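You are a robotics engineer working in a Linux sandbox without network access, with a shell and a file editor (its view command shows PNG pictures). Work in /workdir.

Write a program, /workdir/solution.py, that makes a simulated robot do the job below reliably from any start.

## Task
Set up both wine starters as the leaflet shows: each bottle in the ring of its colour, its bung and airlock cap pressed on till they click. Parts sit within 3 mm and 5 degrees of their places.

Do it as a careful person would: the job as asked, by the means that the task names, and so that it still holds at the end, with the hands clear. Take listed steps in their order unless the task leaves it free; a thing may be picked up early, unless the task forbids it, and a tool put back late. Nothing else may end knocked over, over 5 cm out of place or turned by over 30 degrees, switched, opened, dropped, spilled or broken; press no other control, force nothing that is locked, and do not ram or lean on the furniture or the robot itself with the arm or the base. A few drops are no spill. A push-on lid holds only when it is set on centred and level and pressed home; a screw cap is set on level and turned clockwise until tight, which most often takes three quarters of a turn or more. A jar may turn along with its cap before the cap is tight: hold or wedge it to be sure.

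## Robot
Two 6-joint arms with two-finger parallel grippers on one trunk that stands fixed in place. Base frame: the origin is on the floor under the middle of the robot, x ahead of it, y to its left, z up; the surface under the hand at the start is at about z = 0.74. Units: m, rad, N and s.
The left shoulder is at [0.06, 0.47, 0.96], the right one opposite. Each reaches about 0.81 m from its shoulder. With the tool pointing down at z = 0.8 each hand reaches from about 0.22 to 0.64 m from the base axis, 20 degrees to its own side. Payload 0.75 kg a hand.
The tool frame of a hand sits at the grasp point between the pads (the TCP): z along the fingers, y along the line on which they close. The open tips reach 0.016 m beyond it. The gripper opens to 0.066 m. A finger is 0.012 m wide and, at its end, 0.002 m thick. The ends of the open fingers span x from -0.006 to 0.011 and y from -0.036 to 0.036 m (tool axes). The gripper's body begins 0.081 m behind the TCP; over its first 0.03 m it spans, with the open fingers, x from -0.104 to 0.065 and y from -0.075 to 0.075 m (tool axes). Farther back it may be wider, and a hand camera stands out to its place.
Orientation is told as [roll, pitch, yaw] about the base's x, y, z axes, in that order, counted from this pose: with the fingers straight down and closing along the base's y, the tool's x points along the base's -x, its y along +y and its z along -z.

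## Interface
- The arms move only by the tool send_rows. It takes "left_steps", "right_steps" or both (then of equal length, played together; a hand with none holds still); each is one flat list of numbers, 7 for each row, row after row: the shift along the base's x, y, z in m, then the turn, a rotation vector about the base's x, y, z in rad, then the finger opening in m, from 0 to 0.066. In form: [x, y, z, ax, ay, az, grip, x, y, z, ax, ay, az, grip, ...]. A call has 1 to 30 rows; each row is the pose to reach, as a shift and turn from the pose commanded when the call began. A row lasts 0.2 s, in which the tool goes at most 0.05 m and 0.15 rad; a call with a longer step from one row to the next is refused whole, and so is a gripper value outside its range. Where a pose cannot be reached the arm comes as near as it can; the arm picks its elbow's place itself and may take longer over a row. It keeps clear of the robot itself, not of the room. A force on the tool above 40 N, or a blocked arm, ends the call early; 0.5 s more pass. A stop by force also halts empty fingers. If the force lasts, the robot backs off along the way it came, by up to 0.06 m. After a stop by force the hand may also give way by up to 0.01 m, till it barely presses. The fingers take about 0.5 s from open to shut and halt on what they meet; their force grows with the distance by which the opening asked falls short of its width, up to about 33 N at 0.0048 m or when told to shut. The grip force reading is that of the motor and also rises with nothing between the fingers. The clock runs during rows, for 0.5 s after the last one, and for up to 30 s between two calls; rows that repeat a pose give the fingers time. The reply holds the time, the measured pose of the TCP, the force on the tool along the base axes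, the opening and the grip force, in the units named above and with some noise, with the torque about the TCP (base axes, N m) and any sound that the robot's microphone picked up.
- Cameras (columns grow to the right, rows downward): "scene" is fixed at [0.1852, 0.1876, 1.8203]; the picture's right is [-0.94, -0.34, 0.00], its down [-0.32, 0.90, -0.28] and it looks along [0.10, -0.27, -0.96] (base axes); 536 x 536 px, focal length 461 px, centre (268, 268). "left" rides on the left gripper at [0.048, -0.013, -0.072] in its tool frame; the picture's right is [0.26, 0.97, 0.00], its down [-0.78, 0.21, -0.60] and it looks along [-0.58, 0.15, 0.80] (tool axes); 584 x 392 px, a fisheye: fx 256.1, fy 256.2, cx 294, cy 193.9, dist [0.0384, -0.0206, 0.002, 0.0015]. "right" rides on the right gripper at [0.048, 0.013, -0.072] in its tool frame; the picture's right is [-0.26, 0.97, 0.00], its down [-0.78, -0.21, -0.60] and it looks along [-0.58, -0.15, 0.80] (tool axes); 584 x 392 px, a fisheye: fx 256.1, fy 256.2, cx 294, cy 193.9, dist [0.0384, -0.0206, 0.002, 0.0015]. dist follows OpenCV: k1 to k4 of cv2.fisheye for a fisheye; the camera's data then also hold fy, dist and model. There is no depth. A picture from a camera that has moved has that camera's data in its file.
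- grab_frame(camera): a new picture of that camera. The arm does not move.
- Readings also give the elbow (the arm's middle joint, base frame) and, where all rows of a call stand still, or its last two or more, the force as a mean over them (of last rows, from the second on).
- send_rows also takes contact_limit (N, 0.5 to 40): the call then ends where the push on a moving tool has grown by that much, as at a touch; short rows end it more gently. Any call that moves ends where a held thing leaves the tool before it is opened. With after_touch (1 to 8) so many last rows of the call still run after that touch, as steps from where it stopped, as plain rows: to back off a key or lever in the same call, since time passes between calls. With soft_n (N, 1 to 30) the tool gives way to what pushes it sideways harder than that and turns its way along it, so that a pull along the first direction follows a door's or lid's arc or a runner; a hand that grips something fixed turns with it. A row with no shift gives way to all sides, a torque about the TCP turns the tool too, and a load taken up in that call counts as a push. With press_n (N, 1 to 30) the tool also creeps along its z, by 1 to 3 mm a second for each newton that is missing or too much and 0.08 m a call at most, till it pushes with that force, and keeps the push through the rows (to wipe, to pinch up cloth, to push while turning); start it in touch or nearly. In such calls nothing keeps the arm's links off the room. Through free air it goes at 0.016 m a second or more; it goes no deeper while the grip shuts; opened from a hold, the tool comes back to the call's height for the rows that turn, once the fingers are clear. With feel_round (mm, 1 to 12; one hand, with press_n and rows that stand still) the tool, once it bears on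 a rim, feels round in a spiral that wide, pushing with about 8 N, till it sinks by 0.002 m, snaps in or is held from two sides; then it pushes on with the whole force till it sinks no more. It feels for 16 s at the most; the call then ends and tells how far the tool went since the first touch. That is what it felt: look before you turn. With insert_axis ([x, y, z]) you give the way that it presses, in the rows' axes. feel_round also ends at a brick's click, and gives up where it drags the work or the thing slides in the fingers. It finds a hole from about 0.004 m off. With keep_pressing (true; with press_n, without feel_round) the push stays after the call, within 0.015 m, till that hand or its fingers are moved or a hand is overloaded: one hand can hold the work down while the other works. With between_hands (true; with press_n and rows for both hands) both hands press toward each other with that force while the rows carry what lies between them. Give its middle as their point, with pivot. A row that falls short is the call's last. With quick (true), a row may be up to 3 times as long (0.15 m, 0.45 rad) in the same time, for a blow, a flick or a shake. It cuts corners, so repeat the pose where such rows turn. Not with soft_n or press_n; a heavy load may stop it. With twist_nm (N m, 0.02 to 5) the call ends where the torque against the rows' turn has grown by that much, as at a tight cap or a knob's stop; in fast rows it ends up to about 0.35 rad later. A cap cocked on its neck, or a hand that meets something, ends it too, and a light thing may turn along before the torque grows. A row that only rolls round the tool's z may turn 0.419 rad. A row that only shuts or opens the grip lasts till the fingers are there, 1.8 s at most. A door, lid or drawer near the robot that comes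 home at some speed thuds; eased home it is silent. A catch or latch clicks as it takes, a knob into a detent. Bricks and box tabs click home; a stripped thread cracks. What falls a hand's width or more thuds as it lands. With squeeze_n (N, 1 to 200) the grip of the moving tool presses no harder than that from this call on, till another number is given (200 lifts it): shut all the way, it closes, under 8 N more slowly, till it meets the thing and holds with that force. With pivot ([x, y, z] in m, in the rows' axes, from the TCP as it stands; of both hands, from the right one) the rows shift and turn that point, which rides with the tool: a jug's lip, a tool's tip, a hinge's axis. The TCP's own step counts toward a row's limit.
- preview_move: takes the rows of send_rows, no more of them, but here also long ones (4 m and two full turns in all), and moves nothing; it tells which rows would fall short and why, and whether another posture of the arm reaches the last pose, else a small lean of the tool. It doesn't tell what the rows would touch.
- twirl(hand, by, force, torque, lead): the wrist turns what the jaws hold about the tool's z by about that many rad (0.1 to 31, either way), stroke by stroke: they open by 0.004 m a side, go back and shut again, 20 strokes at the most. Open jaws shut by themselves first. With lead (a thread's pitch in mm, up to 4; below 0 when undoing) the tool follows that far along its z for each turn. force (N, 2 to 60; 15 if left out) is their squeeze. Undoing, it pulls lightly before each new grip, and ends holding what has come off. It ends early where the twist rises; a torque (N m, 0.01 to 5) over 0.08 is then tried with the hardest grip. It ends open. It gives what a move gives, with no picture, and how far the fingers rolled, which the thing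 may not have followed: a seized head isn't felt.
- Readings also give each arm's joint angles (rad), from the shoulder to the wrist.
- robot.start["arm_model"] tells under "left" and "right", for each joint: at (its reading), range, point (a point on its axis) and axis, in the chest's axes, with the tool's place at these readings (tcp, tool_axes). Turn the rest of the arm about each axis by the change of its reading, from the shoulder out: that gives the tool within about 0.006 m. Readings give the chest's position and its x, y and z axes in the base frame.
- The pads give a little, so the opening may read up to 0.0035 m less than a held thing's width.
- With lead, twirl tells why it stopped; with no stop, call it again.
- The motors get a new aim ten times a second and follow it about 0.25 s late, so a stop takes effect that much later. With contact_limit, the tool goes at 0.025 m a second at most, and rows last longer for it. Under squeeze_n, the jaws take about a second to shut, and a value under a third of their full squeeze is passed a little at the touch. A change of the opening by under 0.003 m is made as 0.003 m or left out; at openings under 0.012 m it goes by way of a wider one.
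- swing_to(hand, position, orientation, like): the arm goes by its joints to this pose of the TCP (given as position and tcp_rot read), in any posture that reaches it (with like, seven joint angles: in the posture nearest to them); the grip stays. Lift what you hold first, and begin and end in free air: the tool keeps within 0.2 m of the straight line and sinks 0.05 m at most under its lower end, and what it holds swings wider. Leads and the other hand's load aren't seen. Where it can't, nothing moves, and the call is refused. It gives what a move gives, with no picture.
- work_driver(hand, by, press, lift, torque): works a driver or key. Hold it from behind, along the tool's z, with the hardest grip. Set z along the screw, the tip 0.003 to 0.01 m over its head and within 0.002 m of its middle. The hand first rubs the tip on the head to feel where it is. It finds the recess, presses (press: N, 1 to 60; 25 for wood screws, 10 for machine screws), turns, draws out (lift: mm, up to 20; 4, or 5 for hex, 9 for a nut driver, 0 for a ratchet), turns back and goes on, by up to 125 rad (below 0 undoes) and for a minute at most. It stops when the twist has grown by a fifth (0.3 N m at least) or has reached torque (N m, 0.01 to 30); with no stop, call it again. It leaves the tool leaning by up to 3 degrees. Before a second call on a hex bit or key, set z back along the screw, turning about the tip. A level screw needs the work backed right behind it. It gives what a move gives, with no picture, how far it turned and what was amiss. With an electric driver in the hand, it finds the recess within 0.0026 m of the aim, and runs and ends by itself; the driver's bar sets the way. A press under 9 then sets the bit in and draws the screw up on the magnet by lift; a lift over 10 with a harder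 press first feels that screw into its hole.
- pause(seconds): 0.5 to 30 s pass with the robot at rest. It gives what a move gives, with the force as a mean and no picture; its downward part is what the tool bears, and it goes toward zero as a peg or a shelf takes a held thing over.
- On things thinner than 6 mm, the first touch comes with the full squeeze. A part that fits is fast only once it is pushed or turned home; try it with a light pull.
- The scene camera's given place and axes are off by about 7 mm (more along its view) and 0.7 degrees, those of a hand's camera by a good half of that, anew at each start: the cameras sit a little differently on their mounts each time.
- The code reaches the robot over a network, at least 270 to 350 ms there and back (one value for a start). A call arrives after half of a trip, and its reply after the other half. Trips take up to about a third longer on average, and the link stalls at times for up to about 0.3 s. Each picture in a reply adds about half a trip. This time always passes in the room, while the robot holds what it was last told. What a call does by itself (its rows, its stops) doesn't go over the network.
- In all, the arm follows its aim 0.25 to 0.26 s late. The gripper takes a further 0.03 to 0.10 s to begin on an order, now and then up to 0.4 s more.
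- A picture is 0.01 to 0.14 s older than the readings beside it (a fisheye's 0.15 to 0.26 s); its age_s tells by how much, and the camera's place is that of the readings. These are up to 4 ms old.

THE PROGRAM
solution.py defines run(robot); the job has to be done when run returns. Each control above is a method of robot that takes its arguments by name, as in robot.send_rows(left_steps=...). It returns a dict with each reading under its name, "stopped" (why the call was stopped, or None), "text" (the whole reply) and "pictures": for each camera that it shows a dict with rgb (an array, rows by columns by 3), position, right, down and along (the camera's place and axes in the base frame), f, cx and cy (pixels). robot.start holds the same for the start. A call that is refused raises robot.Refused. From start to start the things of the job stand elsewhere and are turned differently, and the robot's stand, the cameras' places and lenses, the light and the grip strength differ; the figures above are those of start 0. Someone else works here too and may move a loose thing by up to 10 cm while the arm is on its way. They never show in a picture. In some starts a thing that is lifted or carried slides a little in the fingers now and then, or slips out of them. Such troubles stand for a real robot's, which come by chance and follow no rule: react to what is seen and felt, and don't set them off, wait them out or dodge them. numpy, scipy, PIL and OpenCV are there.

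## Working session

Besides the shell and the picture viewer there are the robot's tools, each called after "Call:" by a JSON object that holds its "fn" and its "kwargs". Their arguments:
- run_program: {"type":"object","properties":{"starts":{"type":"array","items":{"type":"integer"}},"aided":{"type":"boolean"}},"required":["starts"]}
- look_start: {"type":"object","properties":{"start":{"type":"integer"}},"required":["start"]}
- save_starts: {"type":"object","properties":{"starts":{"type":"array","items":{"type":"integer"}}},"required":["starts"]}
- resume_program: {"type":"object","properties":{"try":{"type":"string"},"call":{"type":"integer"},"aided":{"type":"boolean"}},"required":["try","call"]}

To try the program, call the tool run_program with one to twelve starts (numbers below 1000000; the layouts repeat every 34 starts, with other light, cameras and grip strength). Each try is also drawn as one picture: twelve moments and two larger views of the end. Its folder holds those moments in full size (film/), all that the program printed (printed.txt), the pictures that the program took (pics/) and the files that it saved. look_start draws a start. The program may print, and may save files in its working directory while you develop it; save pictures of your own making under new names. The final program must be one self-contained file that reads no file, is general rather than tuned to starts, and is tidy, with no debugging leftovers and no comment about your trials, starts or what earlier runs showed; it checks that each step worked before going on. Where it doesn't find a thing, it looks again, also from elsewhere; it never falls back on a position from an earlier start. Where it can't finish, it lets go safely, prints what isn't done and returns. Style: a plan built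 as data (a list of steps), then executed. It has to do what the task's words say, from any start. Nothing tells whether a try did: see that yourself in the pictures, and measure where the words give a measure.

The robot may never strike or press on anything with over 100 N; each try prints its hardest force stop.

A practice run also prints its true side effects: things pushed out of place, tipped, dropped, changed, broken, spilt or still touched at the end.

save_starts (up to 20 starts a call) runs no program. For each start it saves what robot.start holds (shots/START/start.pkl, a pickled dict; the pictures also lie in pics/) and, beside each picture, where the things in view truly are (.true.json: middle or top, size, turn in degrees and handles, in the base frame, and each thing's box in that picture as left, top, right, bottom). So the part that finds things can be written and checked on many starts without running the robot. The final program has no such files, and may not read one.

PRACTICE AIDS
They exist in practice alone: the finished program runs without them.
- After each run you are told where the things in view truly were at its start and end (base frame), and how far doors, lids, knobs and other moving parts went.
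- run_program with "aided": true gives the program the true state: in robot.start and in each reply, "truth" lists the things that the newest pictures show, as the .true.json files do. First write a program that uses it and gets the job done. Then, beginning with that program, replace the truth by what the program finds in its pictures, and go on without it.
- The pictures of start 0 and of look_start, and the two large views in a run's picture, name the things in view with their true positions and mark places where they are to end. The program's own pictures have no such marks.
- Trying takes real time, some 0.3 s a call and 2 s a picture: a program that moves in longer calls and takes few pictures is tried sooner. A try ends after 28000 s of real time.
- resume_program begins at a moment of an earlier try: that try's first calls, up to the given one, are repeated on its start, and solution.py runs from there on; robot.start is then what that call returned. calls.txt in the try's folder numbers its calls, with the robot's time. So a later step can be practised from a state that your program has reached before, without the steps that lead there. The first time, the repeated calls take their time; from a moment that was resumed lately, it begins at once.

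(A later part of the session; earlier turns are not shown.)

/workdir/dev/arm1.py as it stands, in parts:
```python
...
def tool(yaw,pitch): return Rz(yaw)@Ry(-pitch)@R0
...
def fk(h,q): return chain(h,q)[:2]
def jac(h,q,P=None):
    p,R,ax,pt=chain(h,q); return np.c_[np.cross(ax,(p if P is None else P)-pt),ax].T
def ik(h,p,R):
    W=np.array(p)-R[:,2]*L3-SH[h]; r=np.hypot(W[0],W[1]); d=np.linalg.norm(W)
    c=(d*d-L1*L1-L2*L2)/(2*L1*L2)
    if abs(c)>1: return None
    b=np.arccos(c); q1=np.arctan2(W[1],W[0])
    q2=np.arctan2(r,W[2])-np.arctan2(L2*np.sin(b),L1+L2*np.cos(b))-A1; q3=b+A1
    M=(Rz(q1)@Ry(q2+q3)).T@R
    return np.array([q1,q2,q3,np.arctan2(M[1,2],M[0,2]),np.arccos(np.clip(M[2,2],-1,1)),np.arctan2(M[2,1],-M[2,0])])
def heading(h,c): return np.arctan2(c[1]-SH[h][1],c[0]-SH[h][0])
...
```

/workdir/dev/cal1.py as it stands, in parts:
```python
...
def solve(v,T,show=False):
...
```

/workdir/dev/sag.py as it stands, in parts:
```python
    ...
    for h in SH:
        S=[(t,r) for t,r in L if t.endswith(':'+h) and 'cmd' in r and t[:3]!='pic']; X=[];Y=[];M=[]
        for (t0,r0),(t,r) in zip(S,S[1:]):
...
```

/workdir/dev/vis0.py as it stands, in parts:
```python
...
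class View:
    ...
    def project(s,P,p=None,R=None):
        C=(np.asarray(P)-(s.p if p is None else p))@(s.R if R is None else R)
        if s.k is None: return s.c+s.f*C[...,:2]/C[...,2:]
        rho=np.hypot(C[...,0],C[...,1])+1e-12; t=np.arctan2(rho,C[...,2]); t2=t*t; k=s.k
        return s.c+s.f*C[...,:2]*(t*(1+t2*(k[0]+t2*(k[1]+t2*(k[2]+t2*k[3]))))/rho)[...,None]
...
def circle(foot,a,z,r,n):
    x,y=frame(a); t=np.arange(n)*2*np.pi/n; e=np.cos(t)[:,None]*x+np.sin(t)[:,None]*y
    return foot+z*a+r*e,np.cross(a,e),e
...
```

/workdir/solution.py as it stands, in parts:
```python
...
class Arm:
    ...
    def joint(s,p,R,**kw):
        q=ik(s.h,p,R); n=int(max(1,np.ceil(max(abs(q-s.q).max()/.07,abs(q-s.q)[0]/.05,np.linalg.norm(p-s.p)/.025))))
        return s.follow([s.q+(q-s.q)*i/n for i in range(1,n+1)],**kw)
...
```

View /workdir/v/m.png

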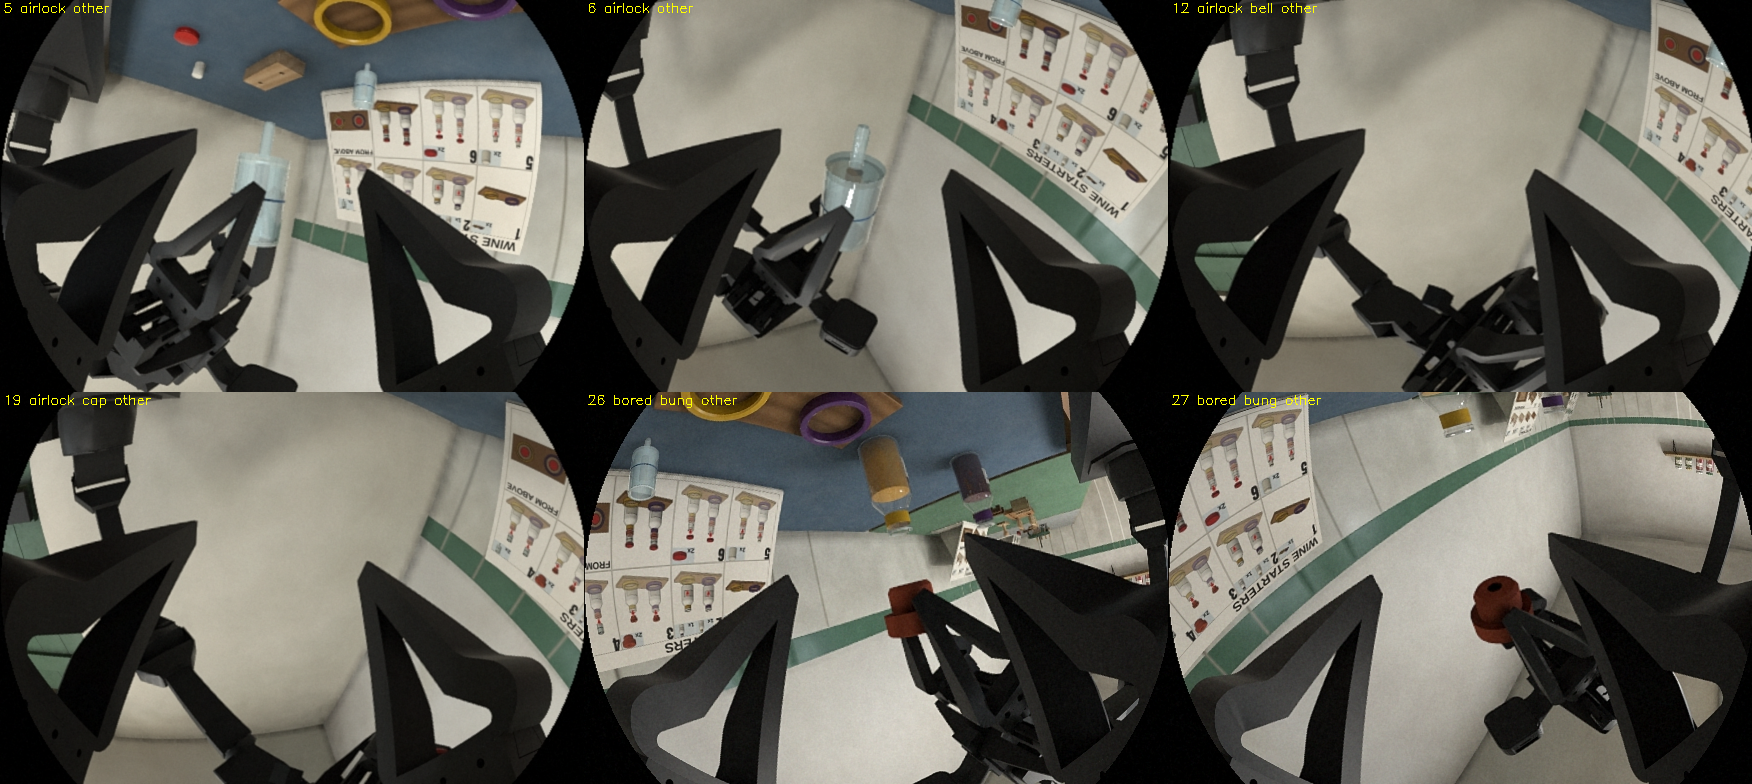

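```bash
cd /workdir; sed -i "s/and 'cmd' in r and t\[:3\]!='pic'/and 'cmd' in r and len(r['cmd'])==6 and t[:3]!='pic'/" dev/sag.py; python dev/sag.py; python - <<'E'
import pickle
for run in ['007_start24','006_start24']:
    L=pickle.load(open(f'/workdir/runs/{run}/log.pkl','rb')); print([ (t,r.get('cmd')) for t,r in L[3:6]])
E
sed -n 40,87p dev/kin0.py | cut -c1-200
```

```text
009_start24 left 46 0,-2.1(4.7) | 26,-8.3(6.4) | 25,-7.7(6.6) | -870,4.7(4.5) | 35,-1.2(5.1) | -74100,-2.7(2.8)
009_start24 right 40 0,-5.1(2.5) | 31,-10.1(4.1) | 24,-7.0(5.4) | 152,3.0(2.6) | 33,0.6(13.6) | -12696,-1.6(4.9)
[0. 0. 0.] [0. 0. 0.]
left [  48.42  -12.58  -72.45 -544.26 -419.14 1263.23] [0.49 0.51 0.41 1.15 0.83 1.03] {(256.1, (392, 584, 3))}
right [  48.73   12.57  -73.11 -449.47 -583.22 1759.44] [0.9  0.83 0.18 1.24 1.12 1.06] {(256.1, (392, 584, 3))}
[('pic:parked', {'left': (array([0.3 , 0.55, 1.08]), array([[-0.9486833 , -0.31622777,  0.        ],
       [-0.31622777,  0.9486833 ,  0.        ],
       [ 0.        ,  0.        , -1.        ]])), 'right': (array([ 0.3 , -0.5 ,  1.08]), array([[-0.99227788,  0.12403473,  0.        ],
       [ 0.12403473,  0.99227788,  0.        ],
       [ 0.        ,  0.        , -1.        ]]))}), ('rel', {'left': (array([0.3 , 0.55, 1.08]), array([[-0.9486833 , -0.31622777,  0.        ],
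       [-0.31622777,  0.9486833 ,  0.        ],
       [ 0.        ,  0.        , -1.        ]])), 'right': (array([ 0.3 , -0.5 ,  1.08]), array([[-0.99227788,  0.12403473,  0.        ],
       [ 0.12403473,  0.99227788,  0.        ],
       [ 0.        ,  0.        , -1.        ]]))}), ('pic:fingers', {'left': (array([0.3 , 0.55, 1.08]), array([[-0.9486833 , -0.31622777,  0.        ],
       [-0.31622777,  0.9486833 ,  0.        ],
       [ 0.        ,  0.        , -1.        ]])), 'right': (array([ 0.3 , -0.5 ,  1.08]), array([[-0.99227788,  0.12403473,  0.        ],
       [ 0.12403473,  0.99227788,  0.        ],
       [ 0.        ,  0.        , -1.        ]]))})]
[('rel', {'left': (array([0.32, 0.3 , 1.06]), array([[-0.87758256,  0.47942554,  0.        ],
       [ 0.47942554,  0.87758256,  0.        ],
       [ 0.        ,  0.        , -1.        ]])), 'right': (array([ 0.395, -0.191,  1.   ]), array([[-6.65461939e-01, -6.39958756e-01,  3.84204630e-01],
       [-5.54220540e-01,  7.68409259e-01,  3.19979378e-01],
       [-5.00000000e-01,  5.93610659e-17, -8.66025404e-01]]))}), ('rel', {'left': (array([0.32, 0.3 , 1.06]), array([[-0.87758256,  0.47942554,  0.        ],
       [ 0.47942554,  0.87758256,  0.        ],
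       [ 0.        ,  0.        , -1.        ]])), 'right': (array([ 0.395, -0.191,  0.88 ]), array([[-6.65461939e-01, -6.39958756e-01,  3.84204630e-01],
       [-5.54220540e-01,  7.68409259e-01,  3.19979378e-01],
       [-5.00000000e-01,  1.00529966e-17, -8.66025404e-01]]))}), ('rel', {'left': (array([0.32, 0.3 , 1.06]), array([[-0.87758256,  0.47942554,  0.        ],
       [ 0.47942554,  0.87758256,  0.        ],
       [ 0.        ,  0.        , -1.        ]])), 'right': (array([ 0.3966, -0.1883,  0.8828]), array([[-0.66050136, -0.64029939,  0.3921156 ],
       [-0.54942783,  0.76812347,  0.32880905],
       [-0.51172943,  0.0017396 , -0.8591449 ]]))})]
        if grip is not None: s.grip[h]=grip
        n=int(max(1,np.ceil(np.linalg.norm(d)/step),np.ceil(np.linalg.norm(rv)/.12)))
        rows=[]
        for i in list(range(1,n+1))+[n]*hold: rows+=list(d*i/n)+list(rv*i/n)+[s.grip[h]]
        rep=s.r.send_rows(**{h+'_steps':[float(x) for x in rows]},**kw)
        p,R=s.cmd[h]; s.cmd[h]=(p+d,Rot.from_rotvec(rv).as_matrix()@R)
        if rep['stopped'] or 'press_n' in kw: s.cmd[h]=(np.array(rep[h+'_position']),rot_of(rep[h+'_tcp_rot']))
        return s.note(tag,rep,show or bool(rep['stopped']))
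    def go(s,h,p,R,**kw):
        p0,Ra=s.cmd[h]; q=ik(h,p,R)
        if q is None or q[2]<.4 or q[1]>1.18: print('unreachable',h,p,q); return None
        return s.rel(h,np.array(p)-p0,Rot.from_matrix(R@Ra.T).as_rotvec(),**kw)
    def fine(s,h,p,R,n=2):
        if s.go(h,p,R) is None: return False
        for i in range(n):
            p1,R1=s.pose(h); s.rel(h,p-p1,Rot.from_matrix(R@R1.T).as_rotvec())
        return True
    def swing(s,h,p,R):
        q=ik(h,p,R)
        rep=s.r.swing_to(hand=h,position=[float(x) for x in p],orientation=[float(x) for x in rpy_of(R)],like=[float(x) for x in np.insert(q,2,0)])
        s.cmd[h]=(np.array(p,float),R)
        return s.note('swing',rep)
    def pic(s,c,tag='pic',show=False):
        return s.note('pic:'+tag,s.r.grab_frame(camera=c),show)
    def pause(s,t,tag='pause'): return s.note(tag,s.r.pause(seconds=t))
    def save(s): pickle.dump([('start',dict(s.r.start))]+s.log,open('log.pkl','wb'))
def heading(h,c): return np.arctan2(c[1]-SH[h][1],c[0]-SH[h][0])
def ok(h,q):
    if q is None: return False
    q=q*SG[h]
    return -1.7<q[1]<1.17 and .45<q[2]<2.9 and abs(q[3])<2.5 and .3<q[4]<2.15 and abs(q[5])<2.9
def jmove(b,h,q1,tag='jmove',hold=0,speed=1.):
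    p0,Ra=b.cmd[h]; q0=ik(h,p0,Ra); p1,R1=fk(h,q1)
    n=int(max(1,np.ceil(max(np.abs(q1-q0).max()/.11,np.linalg.norm(p1-p0)/.03)/speed)))
    while True:
        P=[fk(h,q0+(q1-q0)*i/n) for i in range(n+1)]
        if all(np.linalg.norm(P[i+1][0]-P[i][0])<.045 and Rot.from_matrix(P[i+1][1]@P[i][1].T).magnitude()<.14 for i in range(n)): break
        n+=1
    P=P[1:]+[P[-1]]*hold
    for k in range(0,len(P),30):
        p0,Ra=b.cmd[h]; rows=[]
        for p,R in P[k:k+30]: rows+=list(p-p0)+list(Rot.from_matrix(R@Ra.T).as_rotvec())+[b.grip[h]]
        rep=b.r.send_rows(**{h+'_steps':[float(x) for x in rows]}); b.cmd[h]=P[k:k+30][-1]
        bad=rep['stopped'] or any('reach' in x for x in rep)
        if bad: b.cmd[h]=(np.array(rep[h+'_position']),rot_of(rep[h+'_tcp_rot']))
        b.note(tag+':'+h,rep,bad)
        if bad: return False
    return True
```

```bash
cd /workdir; cat > dev/poses.py <<'E'
import sys; sys.path.insert(0,'/workdir/dev')
from arm1 import *
from vis0 import View
import cv2
s=pickle.load(open('shots/24/start.pkl','rb')); v=View(s['pictures']['left'])
MP=np.array([.0483,-.0127,-.0725]); MR=np.array([[0.2562,0.9666,0],[-0.7756,0.2057,-0.5967],[-0.5768,0.1528,0.8025]]).T
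mask=np.zeros((392,584),np.uint8); cv2.circle(mask,(294,194),280,1,-1); mask[:8]=0;mask[-8:]=0
cv2.fillPoly(mask,[np.array([[215,115],[0,135],[0,392],[125,392]]),np.array([[355,155],[584,270],[584,392],[365,392]])],0)
G=np.array([[x,y,.76] for x in np.arange(.2,.751,.05) for y in np.arange(-.5,.551,.05)]); Gm=G*[1,-1,1]
LM=np.array([[.45,.07,.77],[.45,-.07,.77],[.40,.13,.75],[.5,-.13,.75],[.40,-.13,.75],[.5,.13,.75],[.33,.17,.76],[.5,.25,.76],[.3,-.15,.75],[.45,-.33,.75]])
def cam(q): p,R=fk('left',q); return p+R@MP,R@MR
def seen(q,P):
    p,R=cam(q); uv=v.project(P,p=p,R=R); i=np.clip(uv.round().astype(int),0,[583,391]); return (mask[i[:,1],i[:,0]]>0)&(uv[:,0]>0)&(uv[:,0]<583)&(np.linalg.norm(P-p,axis=1)<.6)
def qof(x):
    p=np.array([x[0],x[1],1.06]); q=ik('left',p,tool(heading('left',p)+x[2],x[3]))
    if q is None or not(-1.2<q[1]<1.1 and q[2]>.55 and .4<q[4]<2.05 and abs(q[3])<1.9 and abs(q[5])<2.2): return None
    return q if .2<x[0]<.56 and -.08<x[1]<.5 and abs(x[2])<1.3 and -.4<x[3]<.7 else None
W=[ik('left',p,tool(heading('left',p)+d,D(35))) for p,d in(([.45,0,.93],0),([.45,.25,.77],.4),([.3,.1,.77],-.7),([.5,.3,.88],-.3))]
def score(X,show=False):
    Q=[qof(x) for x in X]
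    if any(q is None for q in Q): return 1e9
    n=sum(seen(q,G)*1+seen(q,Gm) for q in Q); N=6+2*len(LM); H=np.diag(np.r_[[1/.025**2]*6,[1/.01**2]*2*len(LM)])
    for q in Q:
        k=np.where(seen(q,LM))[0]
        if not len(k): continue
        p,R=cam(q); u=v.project(LM[k],p=p,R=R).ravel(); J=np.zeros((len(u),N)); K=np.zeros((len(u),6))
        for j in range(6):
            a,b=cam(q+np.eye(6)[j]*1e-6); J[:,j]=(v.project(LM[k],p=a,R=b).ravel()-u)/1e-6
        for j in range(3): K[:,j]=(v.project(LM[k]+np.eye(3)[j]*1e-6,p=p,R=R).ravel()-u)/1e-6
        for m,i in enumerate(k): J[2*m:2*m+2,6+2*i:8+2*i]=K[2*m:2*m+2,:2]
        H+=J.T@np.linalg.solve(.3**2*np.eye(len(u))+J[:,:6]@J[:,:6].T*.002**2,J)
    C=np.linalg.inv(H)[:6,:6]; tilt=np.sqrt(np.mean([np.trace(jac('left',w)[3:5]@C@jac('left',w)[3:5].T) for w in W])); pos=np.sqrt(np.mean([np.trace(jac('left',w)[:3]@C@jac('left',w)[:3].T) for w in W]))
    nb=sum(seen(q,np.array([[.35,0,.77],[.55,0,.77],[.45,.1,.77],[.45,-.1,.77]]))*1 for q in Q)
    if show: print(n.reshape(12,-1)); print(np.degrees(tilt),pos*1e3,nb)
    return np.degrees(tilt)*2+pos*100+np.mean(np.maximum(4.5-n,0)**2)+.05*np.sum(np.maximum(5-nb,0))
rng=np.random.default_rng(0); 
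def rnd():
    while True:
        x=rng.uniform([.2,-.08,-1.3,-.4],[.56,.5,1.3,.7])
        if qof(x) is not None: return x
X=np.array([rnd() for _ in range(7)]); b=score(X)
for it in range(3500):
    Y=X.copy(); i=rng.integers(7); Y[i]=rnd() if rng.random()<.3 else Y[i]+rng.normal(size=4)*[.02,.03,.15,.08]
    c=score(Y)
    if c<b: X,b=Y,c
score(X,True); print(b)
for x in X: print(np.round(x,2).tolist(),np.round(qof(x),2).tolist())
E
time python dev/poses.py
```

```text
[[ 5  4  5  5  6  5  4  4  4  4  6  4  4  4  4  5  6  5  5  4  5  3]
 [ 5  5  6  6  5  5  5  4  4  5  6  5  4  4  5  5  5  6  6  5  5  3]
 [ 3  5  7  7  6  4  5  5  5  6  6  6  5  5  5  4  6  7  7  5  3  2]
 [ 4  5  5  5  5  5  5  6 11 10 10 10 11  6  5  5  5  5  5  5  4  3]
 [ 4  4  4  6  6  6  7  9 10 11 14 11 10  9  7  6  6  6  4  4  4  3]
 [ 4  4  4  5  6  8  8  9 10 10 12 10 10  9  8  8  6  5  4  4  4  4]
 [ 4  4  5  6  7  8  9 10  9  9 10  9  9 10  9  8  7  6  5  4  4  4]
 [ 4  5  5  6  5  7  7  8  7  8 10  8  7  8  7  7  5  6  5  5  4  4]
 [ 4  5  6  6  5  5  6  8  7  7 10  7  7  8  6  5  5  6  6  5  4  3]
 [ 4  4  4  5  5  4  6  6  6  5  6  5  6  6  6  4  5  5  4  4  4  4]
 [ 4  5  4  4  3  4  4  5  5  5  4  5  5  5  4  4  3  4  4  5  4  4]
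 [ 4  4  4  4  3  3  3  3  4  3  4  3  4  3  3  3  3  4  4  4  4  3]]
0.26163544847514886 3.5654119282966477 [5 5 6 5]
1.143069665537538
[0.45, 0.2, 1.05, -0.28] [-0.51, 0.6, 0.71, -0.25, 1.99, -1.04]
[0.22, 0.31, 1.01, -0.12] [-0.7, -0.39, 1.97, -0.1, 1.64, -0.92]
[0.48, 0.19, -0.26, 0.02] [-0.58, 0.57, 0.73, -0.01, 1.82, 0.26]
[0.2, -0.05, 0.96, 0.22] [-1.37, 0.67, 0.57, 0.19, 1.78, -0.98]
[0.49, 0.4, -1.19, -0.37] [-0.32, 0.37, 1.1, 0.33, 1.84, 1.1]
[0.37, 0.24, 0.62, 0.08] [-0.67, 0.05, 1.51, 0.05, 1.52, -0.65]
[0.41, 0.28, -0.79, -0.38] [-0.62, 0.35, 1.14, 0.25, 1.95, 0.73]
real	0m18.545s
user	0m18.309s
sys	0m0.043s
```

```bash
mkdir -p /workdir/src && cd /workdir && cat > src/00_head.py <<'E'
"""Set up two wine starters: bottle, bung, airlock, bell and cap in each ring of the board.

The hand cameras survey the table and calibrate the arms. Each part is then found by fitting its
outline, gripped, aligned over its seat while the other hand watches, put in and checked.
Lengths are in metres and angles in radians; poses are in the base frame unless said otherwise.
"""
import itertools
from dataclasses import dataclass, field, replace

import cv2
import numpy as np
from scipy import ndimage
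from scipy.optimize import least_squares
from scipy.spatial.transform import Rotation

MM = 0.001
DEG = np.pi / 180
UP = np.array([0.0, 0.0, 1.0])
TABLE = 0.74


class Trouble(Exception):
    """A step went wrong in a way that calls for a new look and another try."""


# ---------------------------------------------------------------- geometry

def norm(v):
    return np.linalg.norm(v, axis=-1)


def unit(v):
    v = np.asarray(v, float)
    return v / (norm(v)[..., None] + 1e-12)


def turn(rotvec):
    return Rotation.from_rotvec(rotvec).as_matrix()


def rotvec(matrix):
    return Rotation.from_matrix(matrix).as_rotvec()


def about_z(angle):
    c, s = np.cos(angle), np.sin(angle)
    return np.array([[c, -s, 0], [s, c, 0], [0, 0, 1]])


def about_y(angle):
    c, s = np.cos(angle), np.sin(angle)
    return np.array([[c, 0, s], [0, 1, 0], [-s, 0, c]])


def angle_between(a, b):
    return np.arctan2(norm(np.cross(a, b)), np.dot(a, b))


def turn_onto(a, b):
    """The smallest rotation that takes direction a to direction b."""
    side = np.cross(a, b)
    if norm(side) < 1e-9:
        side = np.cross(a, [0.6, 0.8, 0.1])
    return turn(unit(side) * angle_between(a, b))


def bearing(v):
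    return np.arctan2(v[1], v[0])


def level(v):
    """The horizontal part of a vector."""
    return v * np.array([1.0, 1.0, 0.0])


def grid(*axes):
    """All combinations of the values, one per row."""
    return np.stack(np.meshgrid(*axes, indexing="ij"), -1).reshape(-1, len(axes))


@dataclass(frozen=True, eq=False)
class Pose:
    """A position and a rotation; the @ operator chains poses or carries points."""
    p: np.ndarray
    R: np.ndarray = field(default_factory=lambda: np.eye(3))

    def __matmul__(self, other):
        if isinstance(other, Pose):
            return Pose(self.p + self.R @ other.p, self.R @ other.R)
        return np.asarray(other) @ self.R.T + self.p

    @property
    def axis(self):
        return self.R[:, 2]

    def inverse(self):
        return Pose(-self.R.T @ self.p, self.R.T)

    def shifted(self, shift):
        return Pose(self.p + shift, self.R)

    def turned(self, rotation, pivot):
        return Pose(pivot + rotation @ (self.p - pivot), rotation @ self.R)

    def nudged(self, change):
        """Shifted by the first three numbers and turned by the last three, in its own axes."""
        return self @ Pose(np.asarray(change[:3]), turn(change[3:]))


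E
cat > src/20_arm.py <<'E'
# ---------------------------------------------------------------- arms

FINGERS_DOWN = np.diag([-1.0, 1.0, -1.0])
UPPER_ARM, ELBOW_BEND, FOREARM, HAND = np.hypot(0.3, 0.06), np.arctan2(0.06, 0.3), 0.3, 0.1997
JOINT_SIGNS = {"left": np.array([-1, 1, 1, -1, 1, -1]), "right": np.ones(6)}
# The joints are kept clear of their ends and of the stretched elbow and wrist.
JOINTS_LOW = np.array([-2.6, -1.6, 0.48, -2.8, 0.3, -2.85])
JOINTS_HIGH = np.array([2.6, 1.15, 2.85, 2.8, 2.12, 2.85])
FRICTION = np.array([4.5, 9.0, 6.0, 2.0, 2.0, 2.0]) * 1e-3  # lag of a joint behind its aim
SOFTNESS = np.array([4.3, 4.3, 3.6, 13.0, 13.0, 40.0]) * 1e-3  # rad per N m
LINK_WEIGHTS = (5.0, 4.5, 2.0, 0.7)  # N at the elbow, the wrist, the TCP and the hand's back
OPEN = 0.066


def tool_axes(yaw, pitch):
    """Fingers down, swung forward by the pitch and then turned by the yaw."""
    return about_z(yaw) @ about_y(-pitch) @ FINGERS_DOWN


class Arm:
    """One arm with its hand camera. Joint angles are as the motors read them, poses are true."""

    def __init__(self, robot, side):
        self.robot, self.side = robot, side
        start = robot.start
        self.shoulder = np.round(start["chest position"], 3) + start["arm_model"][side]["point"][1]
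        self.errors = np.zeros(9)  # six joint offsets, then the flex of three links
        self.bias = np.zeros(6)
        self.opening, self.payload = OPEN, 0.0
        self.read(start)
        self.aim = self.q + self.droop(self.q)
        self.mount = self.chain(self.q)[0].inverse() @ camera_pose(start["pictures"][side])

    def chain(self, q):
        """The tool pose, the joint axes and a point on each axis, for exact joint angles."""
        waist = about_z(q[0])
        elbow = self.shoulder + UPPER_ARM * waist @ about_y(q[1] + ELBOW_BEND)[:, 2]
        forearm = waist @ about_y(q[1] + q[2])
        wrist = elbow + FOREARM * forearm[:, 2]
        rolled = forearm @ about_z(q[3])
        hand = rolled @ about_y(q[4]) @ about_z(q[5])
        axes = np.array([UP, waist[:, 1], waist[:, 1], forearm[:, 2], rolled[:, 1], hand[:, 2]])
        points = np.array([self.shoulder, self.shoulder, elbow, wrist, wrist, wrist])
        return Pose(wrist + HAND * hand[:, 2], hand), axes, points

    def jacobian(self, q, point=None):
        tool, axes, points = self.chain(q)
        return np.hstack([np.cross(axes, (tool.p if point is None else point) - points), axes]).T

    def gravity(self, q):
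        """The torque of the arm's and the payload's weight on each joint."""
        tool, axes, points = self.chain(q)
        places = np.array([points[2], points[3], tool.p, tool @ [-0.1, 0, -0.1]])
        weights = np.tile(np.add(LINK_WEIGHTS, [0, 0, self.payload, 0]), (6, 1))
        weights[2:, 0] = 0
        arms = weights @ places - weights.sum(1)[:, None] * points
        return arms[:, 0] * axes[:, 1] - arms[:, 1] * axes[:, 0]

    def droop(self, q):
        """What has to be added to a joint's aim for it to stand at q."""
        return self.bias - SOFTNESS * self.gravity(q)

    def deviation(self, q, errors=None):
        """By how much the true joint angles differ from their readings."""
        errors = self.errors if errors is None else errors
        return errors[:6] + self.gravity(q) * [0, errors[6], errors[7], errors[8], errors[8], 0]

    def pose(self, q=None, errors=None):
        q = self.q if q is None else q
        return self.chain(q + self.deviation(q, errors))[0]

    def solve(self, pose):
        """The joint readings for a tool pose, or None where the arm cannot take it well."""
        wrist = pose.p - HAND * pose.axis - self.shoulder
        cosine = (wrist @ wrist - UPPER_ARM ** 2 - FOREARM ** 2) / (2 * UPPER_ARM * FOREARM)
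        if abs(cosine) > 1:
            return None
        bend, waist = np.arccos(cosine), bearing(wrist)
        lean = np.arctan2(np.hypot(wrist[0], wrist[1]), wrist[2]) - ELBOW_BEND
        lean -= np.arctan2(FOREARM * np.sin(bend), UPPER_ARM + FOREARM * cosine)
        rest = (about_z(waist) @ about_y(lean + bend + ELBOW_BEND)).T @ pose.R
        q = np.array([waist, lean, bend + ELBOW_BEND, bearing(rest[:, 2]),
                      np.arccos(np.clip(rest[2, 2], -1, 1)), np.arctan2(rest[2, 1], -rest[2, 0])])
        q -= self.deviation(q)
        return q if np.all((q > JOINTS_LOW) & (q < JOINTS_HIGH)) else None

    def heading(self, point):
        return bearing(point - self.shoulder)

    def read(self, reply):
        """Take in a reply. The coarse joint readings are refined by the finer pose reading."""
        q = np.delete(reply[self.side + "_joint angles"], 2) * JOINT_SIGNS[self.side]
        tool = self.chain(q)[0]
        axes = Rotation.from_euler("xyz", reply[self.side + "_tcp_rot"]).as_matrix() @ FINGERS_DOWN
        miss = np.r_[reply[self.side + "_position"] - tool.p, rotvec(axes @ tool.R.T)]
        self.q = q + self.joint_step(q, miss, [0.1 * MM] * 3 + [1.5e-3] * 3, 0.55e-3)
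        self.gap = reply[self.side + "_finger_gap"]
        self.force = np.array(reply[self.side + "_force"])

    def joint_step(self, q, miss, miss_spread, joint_spread, point=None):
        """The joint motion that best makes up for a miss in position and rotation."""
        jacobian = self.jacobian(q, point)
        weighted = jacobian.T / np.square(miss_spread)
        stiffness = np.eye(6) / np.square(joint_spread)
        return np.linalg.solve(weighted @ jacobian + stiffness, weighted @ miss)

    def rows(self, aims):
        start = self.chain(self.aim)[0]
        poses = [self.chain(aim)[0] for aim in aims]
        return [float(value) for pose in poses
                for value in (*(pose.p - start.p), *rotvec(pose.R @ start.R.T), self.opening)]

    def send(self, aims, **options):
        """Play joint aims, one per row, and return what was heard meanwhile."""
        heard = ""
        for first in range(0, len(aims), 30):
            batch = aims[first:first + 30]
            reply = self.robot.send_rows(**{self.side + "_steps": self.rows(batch)}, **options)
            self.robot.take_in(reply)
            heard += str(reply.get("heard") or "")
            self.aim = batch[-1]
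            if reply["stopped"] or any("out of reach" in key for key in reply):
                self.aim = self.q.copy()
                raise Trouble(f"the {self.side} arm stopped: {reply['stopped'] or 'out of reach'}")
        return heard

    def follow(self, path, speed=1.0):
        """Run smoothly through closely spaced joint positions, ahead of friction and droop."""
        path = np.array([self.q, *path])
        poses = [self.chain(q)[0] for q in path]
        lengths = [max(norm(b.p - a.p) / 0.03, norm(rotvec(b.R @ a.R.T)) / 0.09, step / 0.12, 1e-6)
                   for a, b, step in zip(poses, poses[1:], np.abs(np.diff(path, axis=0)).max(1))]
        marks = np.r_[0, np.cumsum(lengths)] / speed
        count = int(marks[-1] + 3)
        pace = np.minimum(np.minimum(np.arange(count), np.arange(count)[::-1]) + 0.6, 2.6)
        stops = np.cumsum(pace) / pace.sum() * marks[-1]
        aims, way, last = [], np.zeros(6), self.q
        for q in np.array([np.interp(stops, marks, joint) for joint in path.T]).T:
            moving = np.abs(q - last) > 1e-3
            way, last = np.where(moving, np.sign(q - last), way), np.where(moving, q, last)
            aims.append(q + self.droop(q) + way * FRICTION)
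        self.send(aims + aims[-1:])
        self.bias += 0.3 * np.clip(path[-1] - self.q, -0.015, 0.015) * np.abs(way)

    def line(self, start, goal):
        """Joint positions along a straight move of the tool, or None if it cannot be made."""
        twist = rotvec(goal.R @ start.R.T)
        count = int(max(norm(goal.p - start.p) / 0.015, norm(twist) / 0.08) + 1)
        path = [self.solve(Pose(start.p + share * (goal.p - start.p), turn(share * twist) @ start.R))
                for share in np.arange(1, count + 1) / count]
        if any(q is None for q in path) or (count > 1 and np.abs(np.diff(path, axis=0)).max() > 0.6):
            return None
        return path

    def glide(self, goal, speed=0.4):
        path = self.line(self.pose(), goal)
        if path is None:
            raise Trouble(f"the {self.side} arm cannot make a move")
        self.follow(path, speed)

    def settle(self, goal, tolerance, point=(0, 0, 0), tries=8):
        """Edge a point of the tool to its goal; in height, thrice the tolerance will do."""
        for attempt in range(tries + 1):
            pose = self.pose()
            miss = np.r_[goal @ point - pose @ point, rotvec(goal.R @ pose.R.T)]
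            close = norm(miss[:3] * [1, 1, 1 / 3]) < tolerance and norm(miss[3:]) < 1.0 * DEG
            if close or attempt == tries:
                return close
            self.step(self.joint_step(self.q, miss, [0.15 * MM, 0.15 * MM, 0.4 * MM] + [5e-3] * 3,
                                      4e-3, pose @ point))

    def step(self, change):
        """Make a small joint motion and learn from how it came out."""
        before, goal = self.q, self.q + change
        way = np.sign(change) * (np.abs(change) > 0.6e-3)
        heard = self.send([goal + self.droop(goal) + way * FRICTION] * 2)
        stuck = (self.q - before) * way < 0.3 * np.abs(change)
        self.bias += 0.35 * (goal - self.q) + 0.15 * stuck * way * FRICTION
        return heard

    def grip(self, opening, squeeze=200):
        self.opening = opening
        return self.send([self.q + self.droop(self.q)] * 3, squeeze_n=squeeze)

    def swing(self, q):
        """Go by the joints to an absolute position, which also renews the commanded pose."""
        aim = q + self.droop(q)
        pose = self.chain(aim)[0]
        self.robot.take_in(self.robot.swing_to(
            hand=self.side, position=pose.p.tolist(),
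            orientation=Rotation.from_matrix(pose.R @ FINGERS_DOWN).as_euler("xyz").tolist(),
            like=np.insert(aim * JOINT_SIGNS[self.side], 2, 0).tolist()))
        self.aim = aim

    def look(self):
        return View(self.robot.grab_frame(camera=self.side)["pictures"][self.side], self)


class Robot:
    """The robot's controls together with its two arms, which are kept up to date."""

    def __init__(self, controls):
        self.controls = controls
        self.arms = [Arm(self, side) for side in ("left", "right")]

    def __getattr__(self, name):
        return getattr(self.controls, name)

    def take_in(self, reply):
        for arm in self.arms:
            arm.read(reply)

    def other(self, arm):
        return self.arms[arm is self.arms[0]]


E
cat > src/30_sight.py <<'E'
# ---------------------------------------------------------------- pictures

def camera_pose(picture):
    axes = np.column_stack([picture["right"], picture["down"], picture["along"]])
    return Pose(np.array(picture["position"], float), Rotation.from_matrix(axes).as_matrix())


class View:
    def __init__(self, picture, arm):
        self.picture, self.arm, self.q, self.gap = picture, arm, arm.q.copy(), arm.gap
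E
cat > dev/rec.py <<'E'


# ---- development recorder (not part of the final program)
import pickle as _pickle
_LOG = []
class _Recorder:
    def __init__(self, robot):
        self._r = robot; self.start = robot.start; self.Refused = robot.Refused
        _LOG.append(dict(name='start', reply=dict(robot.start)))
    def __getattr__(self, name):
        def call(**kw):
            try: reply = getattr(self._r, name)(**kw)
            except self.Refused as e:
                _LOG.append(dict(name=name, kw=kw, refused=str(e))); print('REFUSED', name, e); raise
            keep = dict(reply)
            if keep.get('pictures'): keep['pictures'] = {c: dict(p, rgb=cv2.imencode('.png', np.asarray(p['rgb'], np.uint8))[1]) for c, p in keep['pictures'].items()}
            _LOG.append(dict(name=name, kw=kw, reply=keep))
            odd = {k: v for k, v in reply.items() if not k.startswith(('left_', 'right_', 'chest', 'truth', 'pictures', 'text', 'time_s', 'stops so')) and 'allow a turn' not in k and v is not None}
            if odd and name != 'preview_move': print('   !!', len(_LOG) - 1, reply.get('time_s'), str(odd)[:260])
            return reply
        return call
_run = run
def run(robot):
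    try: _run(_Recorder(robot))
    finally: _pickle.dump(_LOG, open('log.pkl', 'wb'))
E
cat > dev/t_survey.py <<'E'
SURVEY = [(0.22, 0.31, 1.0, -0.12), (0.20, -0.05, 0.95, 0.22), (0.37, 0.24, 0.6, 0.08), (0.45, 0.20, 1.05, -0.28), (0.48, 0.19, -0.26, 0.02), (0.41, 0.28, -0.8, -0.38), (0.49, 0.40, -1.2, -0.37)]
def station(arm,x,y,twist,pitch,z=1.06):
    s=np.sign(arm.shoulder[1]); p=np.array([x,y*s,z]); return arm.solve(Pose(p,tool_axes(arm.heading(p)+twist*s,pitch)))
def jmove(arm,q): arm.follow(list(np.linspace(arm.q,q,20)[1:]))
def run(controls):
    robot=Robot(controls); rng=np.random.default_rng(int(controls.start['left_position'][0]*1e4))
    for arm in robot.arms:
        pose=arm.pose()
        if pose.p[2]<1.05: arm.glide(pose.shifted(UP*(1.06-pose.p[2])),1)
    for arm in robot.arms[::-1]: arm.swing(station(arm,.26,.47,0,0,1.1))
    for arm in robot.arms:
        arm.look()
        for s in SURVEY:
            jmove(arm,station(arm,*s)); _LOG[-1]['aim']=arm.aim; arm.look()
        for k in range(4):
            q=None
            while q is None: q=station(arm,rng.uniform(.3,.5),rng.uniform(-.05,.25),rng.uniform(-.7,.7),rng.uniform(.4,.75))
            goal=arm.pose(q); jmove(arm,q); _LOG[-1]['aim']=arm.aim; n=len(_LOG); e0=(arm.pose().p-goal.p)*1e3; ok=arm.settle(goal,.0005); n1=len(_LOG)-n
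            if k<2: arm.look()
            out=[]
            for d in([0,0,-.005],[.0015,0,0],[0,-.002,.003]):
                goal=goal.shifted(d); n=len(_LOG); arm.step(arm.solve(goal)-arm.q); out.append(np.round((arm.pose().p-goal.p)*1e3,1).tolist()); arm.settle(goal,.0005); out.append(len(_LOG)-n)
            print(arm.side[0],np.round(e0,1),n1,out,np.round(arm.bias*1e3))
        jmove(arm,station(arm,.26,.47,0,0,1.1))
    robot.grab_frame(camera='scene')
E
cat src/00_head.py src/20_arm.py src/30_sight.py dev/t_survey.py dev/rec.py > solution.py; python -c "import solution"
```

```text
(no output)
```

Call:
{"fn": "run_program", "kwargs": {"starts": [0,25,3], "aided": true}}

```text
start 0: the program crashed; ended at 0 s after 0 calls; force stops 0; side effects: none; picture: runs/012_start0/film.png
truly, at the start (base frame, m): bottle board middle [0.399, -0.058, 0.756], turned 28.0 degrees; plum starter bottle middle [0.449, 0.349, 0.819], turned 39.0 degrees; airlock middle [0.286, -0.234, 0.779], turned -111.0 degrees; airlock bell middle [0.464, 0.117, 0.755], turned 177.0 degrees; apple starter bottle middle [0.409, 0.231, 0.819], turned -175.0 degrees; airlock middle [0.464, -0.456, 0.758], turned 16.0 degrees; airlock bell middle [0.345, -0.317, 0.755], turned -178.0 degrees; bored bung middle [0.233, 0.11, 0.754], turned 120.0 degrees; airlock cap middle [0.269, -0.4, 0.746], turned -110.0 degrees; bored bung middle [0.606, 0.184, 0.754], turned 100.0 degrees; airlock cap middle [0.625, -0.126, 0.746], turned 101.0 degrees; drilled block middle [0.45, -0.309, 0.754], turned -76.0 degrees
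truly, at the end (base frame, m): bottle board middle [0.399, -0.058, 0.756], turned 28.0 degrees; plum starter bottle middle [0.449, 0.349, 0.819], turned 39.0 degrees; airlock middle [0.286, -0.234, 0.779], turned -111.0 degrees; airlock bell middle [0.464, 0.117, 0.755], turned 177.0 degrees; apple starter bottle middle [0.409, 0.231, 0.819], turned -175.0 degrees; airlock middle [0.464, -0.456, 0.758], turned 16.0 degrees; airlock bell middle [0.345, -0.317, 0.755], turned -178.0 degrees; bored bung middle [0.233, 0.11, 0.754], turned 120.0 degrees; airlock cap middle [0.269, -0.4, 0.746], turned -110.0 degrees; bored bung middle [0.606, 0.184, 0.754], turned 100.0 degrees; airlock cap middle [0.625, -0.126, 0.746], turned 101.0 degrees; drilled block middle [0.45, -0.309, 0.754], turned -76.0 degrees
Traceback (most recent call last):
  File "solution.py", line 384, in run
    try: _run(_Recorder(robot))
         ~~~~^^^^^^^^^^^^^^^^^^
  File "solution.py", line 344, in run
    if pose.p[2]<1.05: arm.glide(pose.shifted(UP*(1.06-pose.p[2])),1)
                       ~~~~~~~~~^^^^^^^^^^^^^^^^^^^^^^^^^^^^^^^^^^^^^
  File "solution.py", line 267, in glide
    raise Trouble(f"the {self.side} arm cannot make a move")
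<run_path>.Trouble: the left arm cannot make a move

start 25: the program ran to its end; ended at 296 s after 203 calls; force stops 0; side effects: none; picture: runs/012_start25/film.png
truly, at the start (base frame, m): bottle board middle [0.417, 0.188, 0.756], turned -168.0 degrees; plum starter bottle middle [0.281, 0.509, 0.819], turned -58.0 degrees; airlock middle [0.51, -0.106, 0.779], turned -159.0 degrees; airlock bell middle [0.442, -0.049, 0.755], turned -107.0 degrees; apple starter bottle middle [0.278, 0.016, 0.819], turned 168.0 degrees; airlock middle [0.426, -0.189, 0.779], turned 116.0 degrees; airlock bell middle [0.5, -0.216, 0.755], turned 126.0 degrees; bored bung middle [0.314, 0.337, 0.754], turned -126.0 degrees; airlock cap middle [0.348, -0.071, 0.746], turned -95.0 degrees; bored bung middle [0.214, 0.4, 0.754], turned 170.0 degrees; airlock cap middle [0.592, -0.092, 0.746], turned -87.0 degrees; starters leaflet middle [0.58, 0.407, 0.873], turned -42.0 degrees; drilled block middle [0.608, 0.007, 0.754], turned -45.0 degrees
truly, at the end (base frame, m): bottle board middle [0.417, 0.188, 0.756], turned -168.0 degrees; plum starter bottle middle [0.281, 0.509, 0.819], turned -58.0 degrees; airlock middle [0.51, -0.106, 0.779], turned -159.0 degrees; airlock bell middle [0.442, -0.049, 0.755], turned -107.0 degrees; apple starter bottle middle [0.278, 0.016, 0.819], turned 168.0 degrees; airlock middle [0.426, -0.189, 0.779], turned 116.0 degrees; airlock bell middle [0.5, -0.216, 0.755], turned 126.0 degrees; bored bung middle [0.314, 0.337, 0.754], turned -126.0 degrees; airlock cap middle [0.348, -0.071, 0.746], turned -95.0 degrees; bored bung middle [0.214, 0.4, 0.754], turned 170.0 degrees; airlock cap middle [0.592, -0.092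, 0.746], turned -87.0 degrees; starters leaflet middle [0.58, 0.407, 0.873], turned -42.0 degrees
   !! 4 None {'taken': ''}
   !! 6 None {'taken': ''}
   !! 8 None {'taken': ''}
   !! 10 None {'taken': ''}
   !! 12 None {'taken': ''}
   !! 14 None {'taken': ''}
   !! 16 None {'taken': ''}
   !! 18 None {'taken': ''}
   !! 25 None {'taken': ''}
l [-2.3 -0.2 -1.6] 5 [[0.5, -1.1, 1.4], 4, [-1.8, 0.2, -0.7], 7, [-0.9, -0.2, 0.1], 8] [ 2. -3. -3.  1. -0.  0.]
   !! 48 None {'taken': ''}
l [2.2 0.6 1.9] 2 [[0.3, -0.5, 1.9], 2, [-0.8, 0.1, -1.6], 2, [-1.4, -1.4, -1.5], 6] [ 3. -0.  1. -0. -2. -0.]
l [-0.8 -1.1  0.6] 1 [[-0.5, 0.6, -4.6], 9, [1.8, 2.2, 1.3], 9, [-2.2, -0.2, 1.5], 4] [ 0. -3. -1. -1. -1.  1.]
l [ 0.7 -0.5 -0.3] 1 [[-0.1, 0.2, -1.1], 1, [-1.3, 0.8, 0.8], 9, [-0.9, -0.9, 0.7], 9] [-0. -1.  1.  2. -1. -2.]
   !! 105 None {'taken': ''}
   !! 107 None {'taken': ''}
   !! 109 None {'taken': ''}
   !! 111 None {'taken': ''}
   !! 113 None {'taken': ''}
   !! 115 None {'taken': ''}
   !! 117 None {'taken': ''}
   !! 119 None {'taken': ''}
   !! 124 None {'taken': ''}
r [ 0.5 -0.5  0.8] 3 [[2.0, 1.8, -0.2], 2, [0.3, 0.5, -1.0], 9, [-1.0, -1.0, 1.1], 4] [ 1. -2.  0.  1.  0. -3.]
   !! 149 None {'taken': ''}
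r [-1.6  1.5  1.8] 8 [[-0.4, 0.3, 1.4], 9, [-0.8, 0.7, -1.7], 2, [-0.1, 0.3, -2.3], 5] [-1. -6.  2.  0. -3. -2.]
r [1.  1.4 2.2] 1 [[0.3, 0.0, 1.2], 1, [-0.7, 0.3, -1.8], 4, [-0.8, -0.8, -2.1], 2] [-3. -1. -3.  1.  1.  1.]
r [ 1.6 -3.1  0.5] 5 [[0.4, 0.7, -2.3], 5, [-1.3, -0.8, 5.1], 7, [1.3, 0.2, -3.2], 9] [-0.  0. -2.  1.  1. -0.]
   !! 203 None {'taken': ''}

start 3: the program ran to its end; ended at 252 s after 175 calls; force stops 0; side effects: none; picture: runs/012_start3/film.png
truly, at the start (base frame, m): bottle board middle [0.566, -0.005, 0.756], turned 88.0 degrees; plum starter bottle middle [0.696, 0.212, 0.819], turned 163.0 degrees; airlock middle [0.343, -0.149, 0.779], turned -41.0 degrees; airlock bell middle [0.663, -0.309, 0.755], turned 75.0 degrees; apple starter bottle middle [0.561, 0.22, 0.819], turned 157.0 degrees; airlock middle [0.362, -0.38, 0.779], turned 124.0 degrees; airlock bell middle [0.459, -0.313, 0.755], turned -145.0 degrees; bored bung middle [0.441, 0.269, 0.754], turned -127.0 degrees; airlock cap middle [0.458, -0.38, 0.746], turned -146.0 degrees; bored bung middle [0.368, 0.081, 0.754], turned 21.0 degrees; airlock cap middle [0.355, -0.027, 0.746], turned -166.0 degrees; drilled block middle [0.585, -0.275, 0.754], turned -90.0 degrees; mould end middle [0.495, 0.99, 0.766], turned -94.0 degrees
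truly, at the end (base frame, m): bottle board middle [0.566, -0.005, 0.756], turned 88.0 degrees; plum starter bottle middle [0.696, 0.212, 0.819], turned 163.0 degrees; airlock middle [0.343, -0.149, 0.779], turned -41.0 degrees; airlock bell middle [0.663, -0.309, 0.755], turned 75.0 degrees; apple starter bottle middle [0.561, 0.22, 0.819], turned 157.0 degrees; airlock middle [0.362, -0.38, 0.779], turned 124.0 degrees; airlock bell middle [0.459, -0.313, 0.755], turned -145.0 degrees; bored bung middle [0.441, 0.269, 0.754], turned -127.0 degrees; airlock cap middle [0.458, -0.38, 0.746], turned -146.0 degrees; bored bung middle [0.368, 0.081, 0.754], turned 21.0 degrees; airlock cap middle [0.355, -0.027, 0.746], turned -166.0 degrees
   !! 5 None {'taken': ''}
   !! 7 None {'taken': ''}
   !! 9 None {'taken': ''}
   !! 11 None {'taken': ''}
   !! 13 None {'taken': ''}
   !! 15 None {'taken': ''}
   !! 17 None {'taken': ''}
   !! 19 None {'taken': ''}
   !! 24 None {'taken': ''}
l [0.2 1.2 0.7] 3 [[0.4, -1.3, 1.9], 4, [-0.9, -0.1, -0.7], 9, [0.3, 1.0, -1.2], 4] [ 2. -5.  1. -1.  0.  2.]
   !! 44 None {'taken': ''}
l [-0.7  1.  -0.4] 1 [[0.8, -0.1, 2.0], 3, [-0.4, -0.4, -1.9], 4, [-0.9, 1.3, -0.9], 5] [-0. -4.  3. -1. -1. -2.]
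l [-0.3 -0.1 -0. ] 0 [[-0.3, -0.2, 0.5], 1, [0.1, 1.6, -1.0], 5, [-0.3, 1.3, -1.7], 5] [ 0. -2. -2.  1.  1.  0.]
l [ 1.2  0.9 -0.6] 5 [[0.1, -0.5, -0.0], 3, [-0.5, 1.1, -0.0], 4, [-0.8, 0.9, -1.2], 7] [-1. -3. -1.  0. -0. -2.]
   !! 90 None {'taken': ''}
   !! 92 None {'taken': ''}
   !! 94 None {'taken': ''}
   !! 96 None {'taken': ''}
   !! 98 None {'taken': ''}
   !! 100 None {'taken': ''}
   !! 102 None {'taken': ''}
   !! 104 None {'taken': ''}
   !! 108 None {'taken': ''}
r [-0.4  0.3  1.6] 2 [[0.3, -0.8, -0.6], 8, [-0.4, 0.7, -7.5], 8, [-0.6, 0.3, -0.3], 2] [ 0.  6. -9. -0.  4. -0.]
   !! 136 None {'taken': ''}
r [-0.6  2.2  0.9] 8 [[-0.1, -0.0, 0.1], 1, [0.1, 0.4, 1.6], 3, [0.2, 1.2, -1.9], 6] [-1.  2.  0.  0. -2. -1.]
r [ 1.2  0.4 -2.3] 4 [[0.9, 0.2, 0.8], 3, [-0.3, -0.7, 0.5], 9, [-0.0, 0.1, -1.0], 1] [-1.  0. -4.  1. -0. -2.]
r [ 0.6 -0.   1.2] 1 [[0.4, 1.0, 1.0], 3, [0.1, 0.2, -0.4], 1, [-0.0, -0.3, -3.3], 3] [-0. -5.  2. -1. -3.  2.]
   !! 175 None {'taken': ''}
```

```bash
cd /workdir; sed -i "s/'stops so'))/'stops so', 'taken'))/" dev/rec.py; python - <<'E'
s=open('dev/t_survey.py').read()
a=s.index("        for k in range(4):"); b=s.index("        jmove(arm,station(arm,.26,.47,0,0,1.1))")
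s=s[:a]+"""        for k in range(2):
            q=None
            while q is None: q=station(arm,rng.uniform(.3,.5),rng.uniform(-.05,.25),rng.uniform(-.7,.7),rng.uniform(.4,.75))
            jmove(arm,q); _LOG[-1]['aim']=arm.aim; arm.look()
"""+s[b:]
s=s.replace("""        if pose.p[2]<1.05: arm.glide(pose.shifted(UP*(1.06-pose.p[2])),1)
""","""        q=arm.q.copy()
        while arm.pose(q).p[2]<1.06: q=q+[0,-.02,0,0,.02*(q[4]<2),0]
        jmove(arm,q)
""")
open('dev/t_survey.py','w').write(s)
E
cat src/00_head.py src/20_arm.py src/30_sight.py dev/t_survey.py dev/rec.py > solution.py; python -c "import solution"
```

```text
(no output)
```

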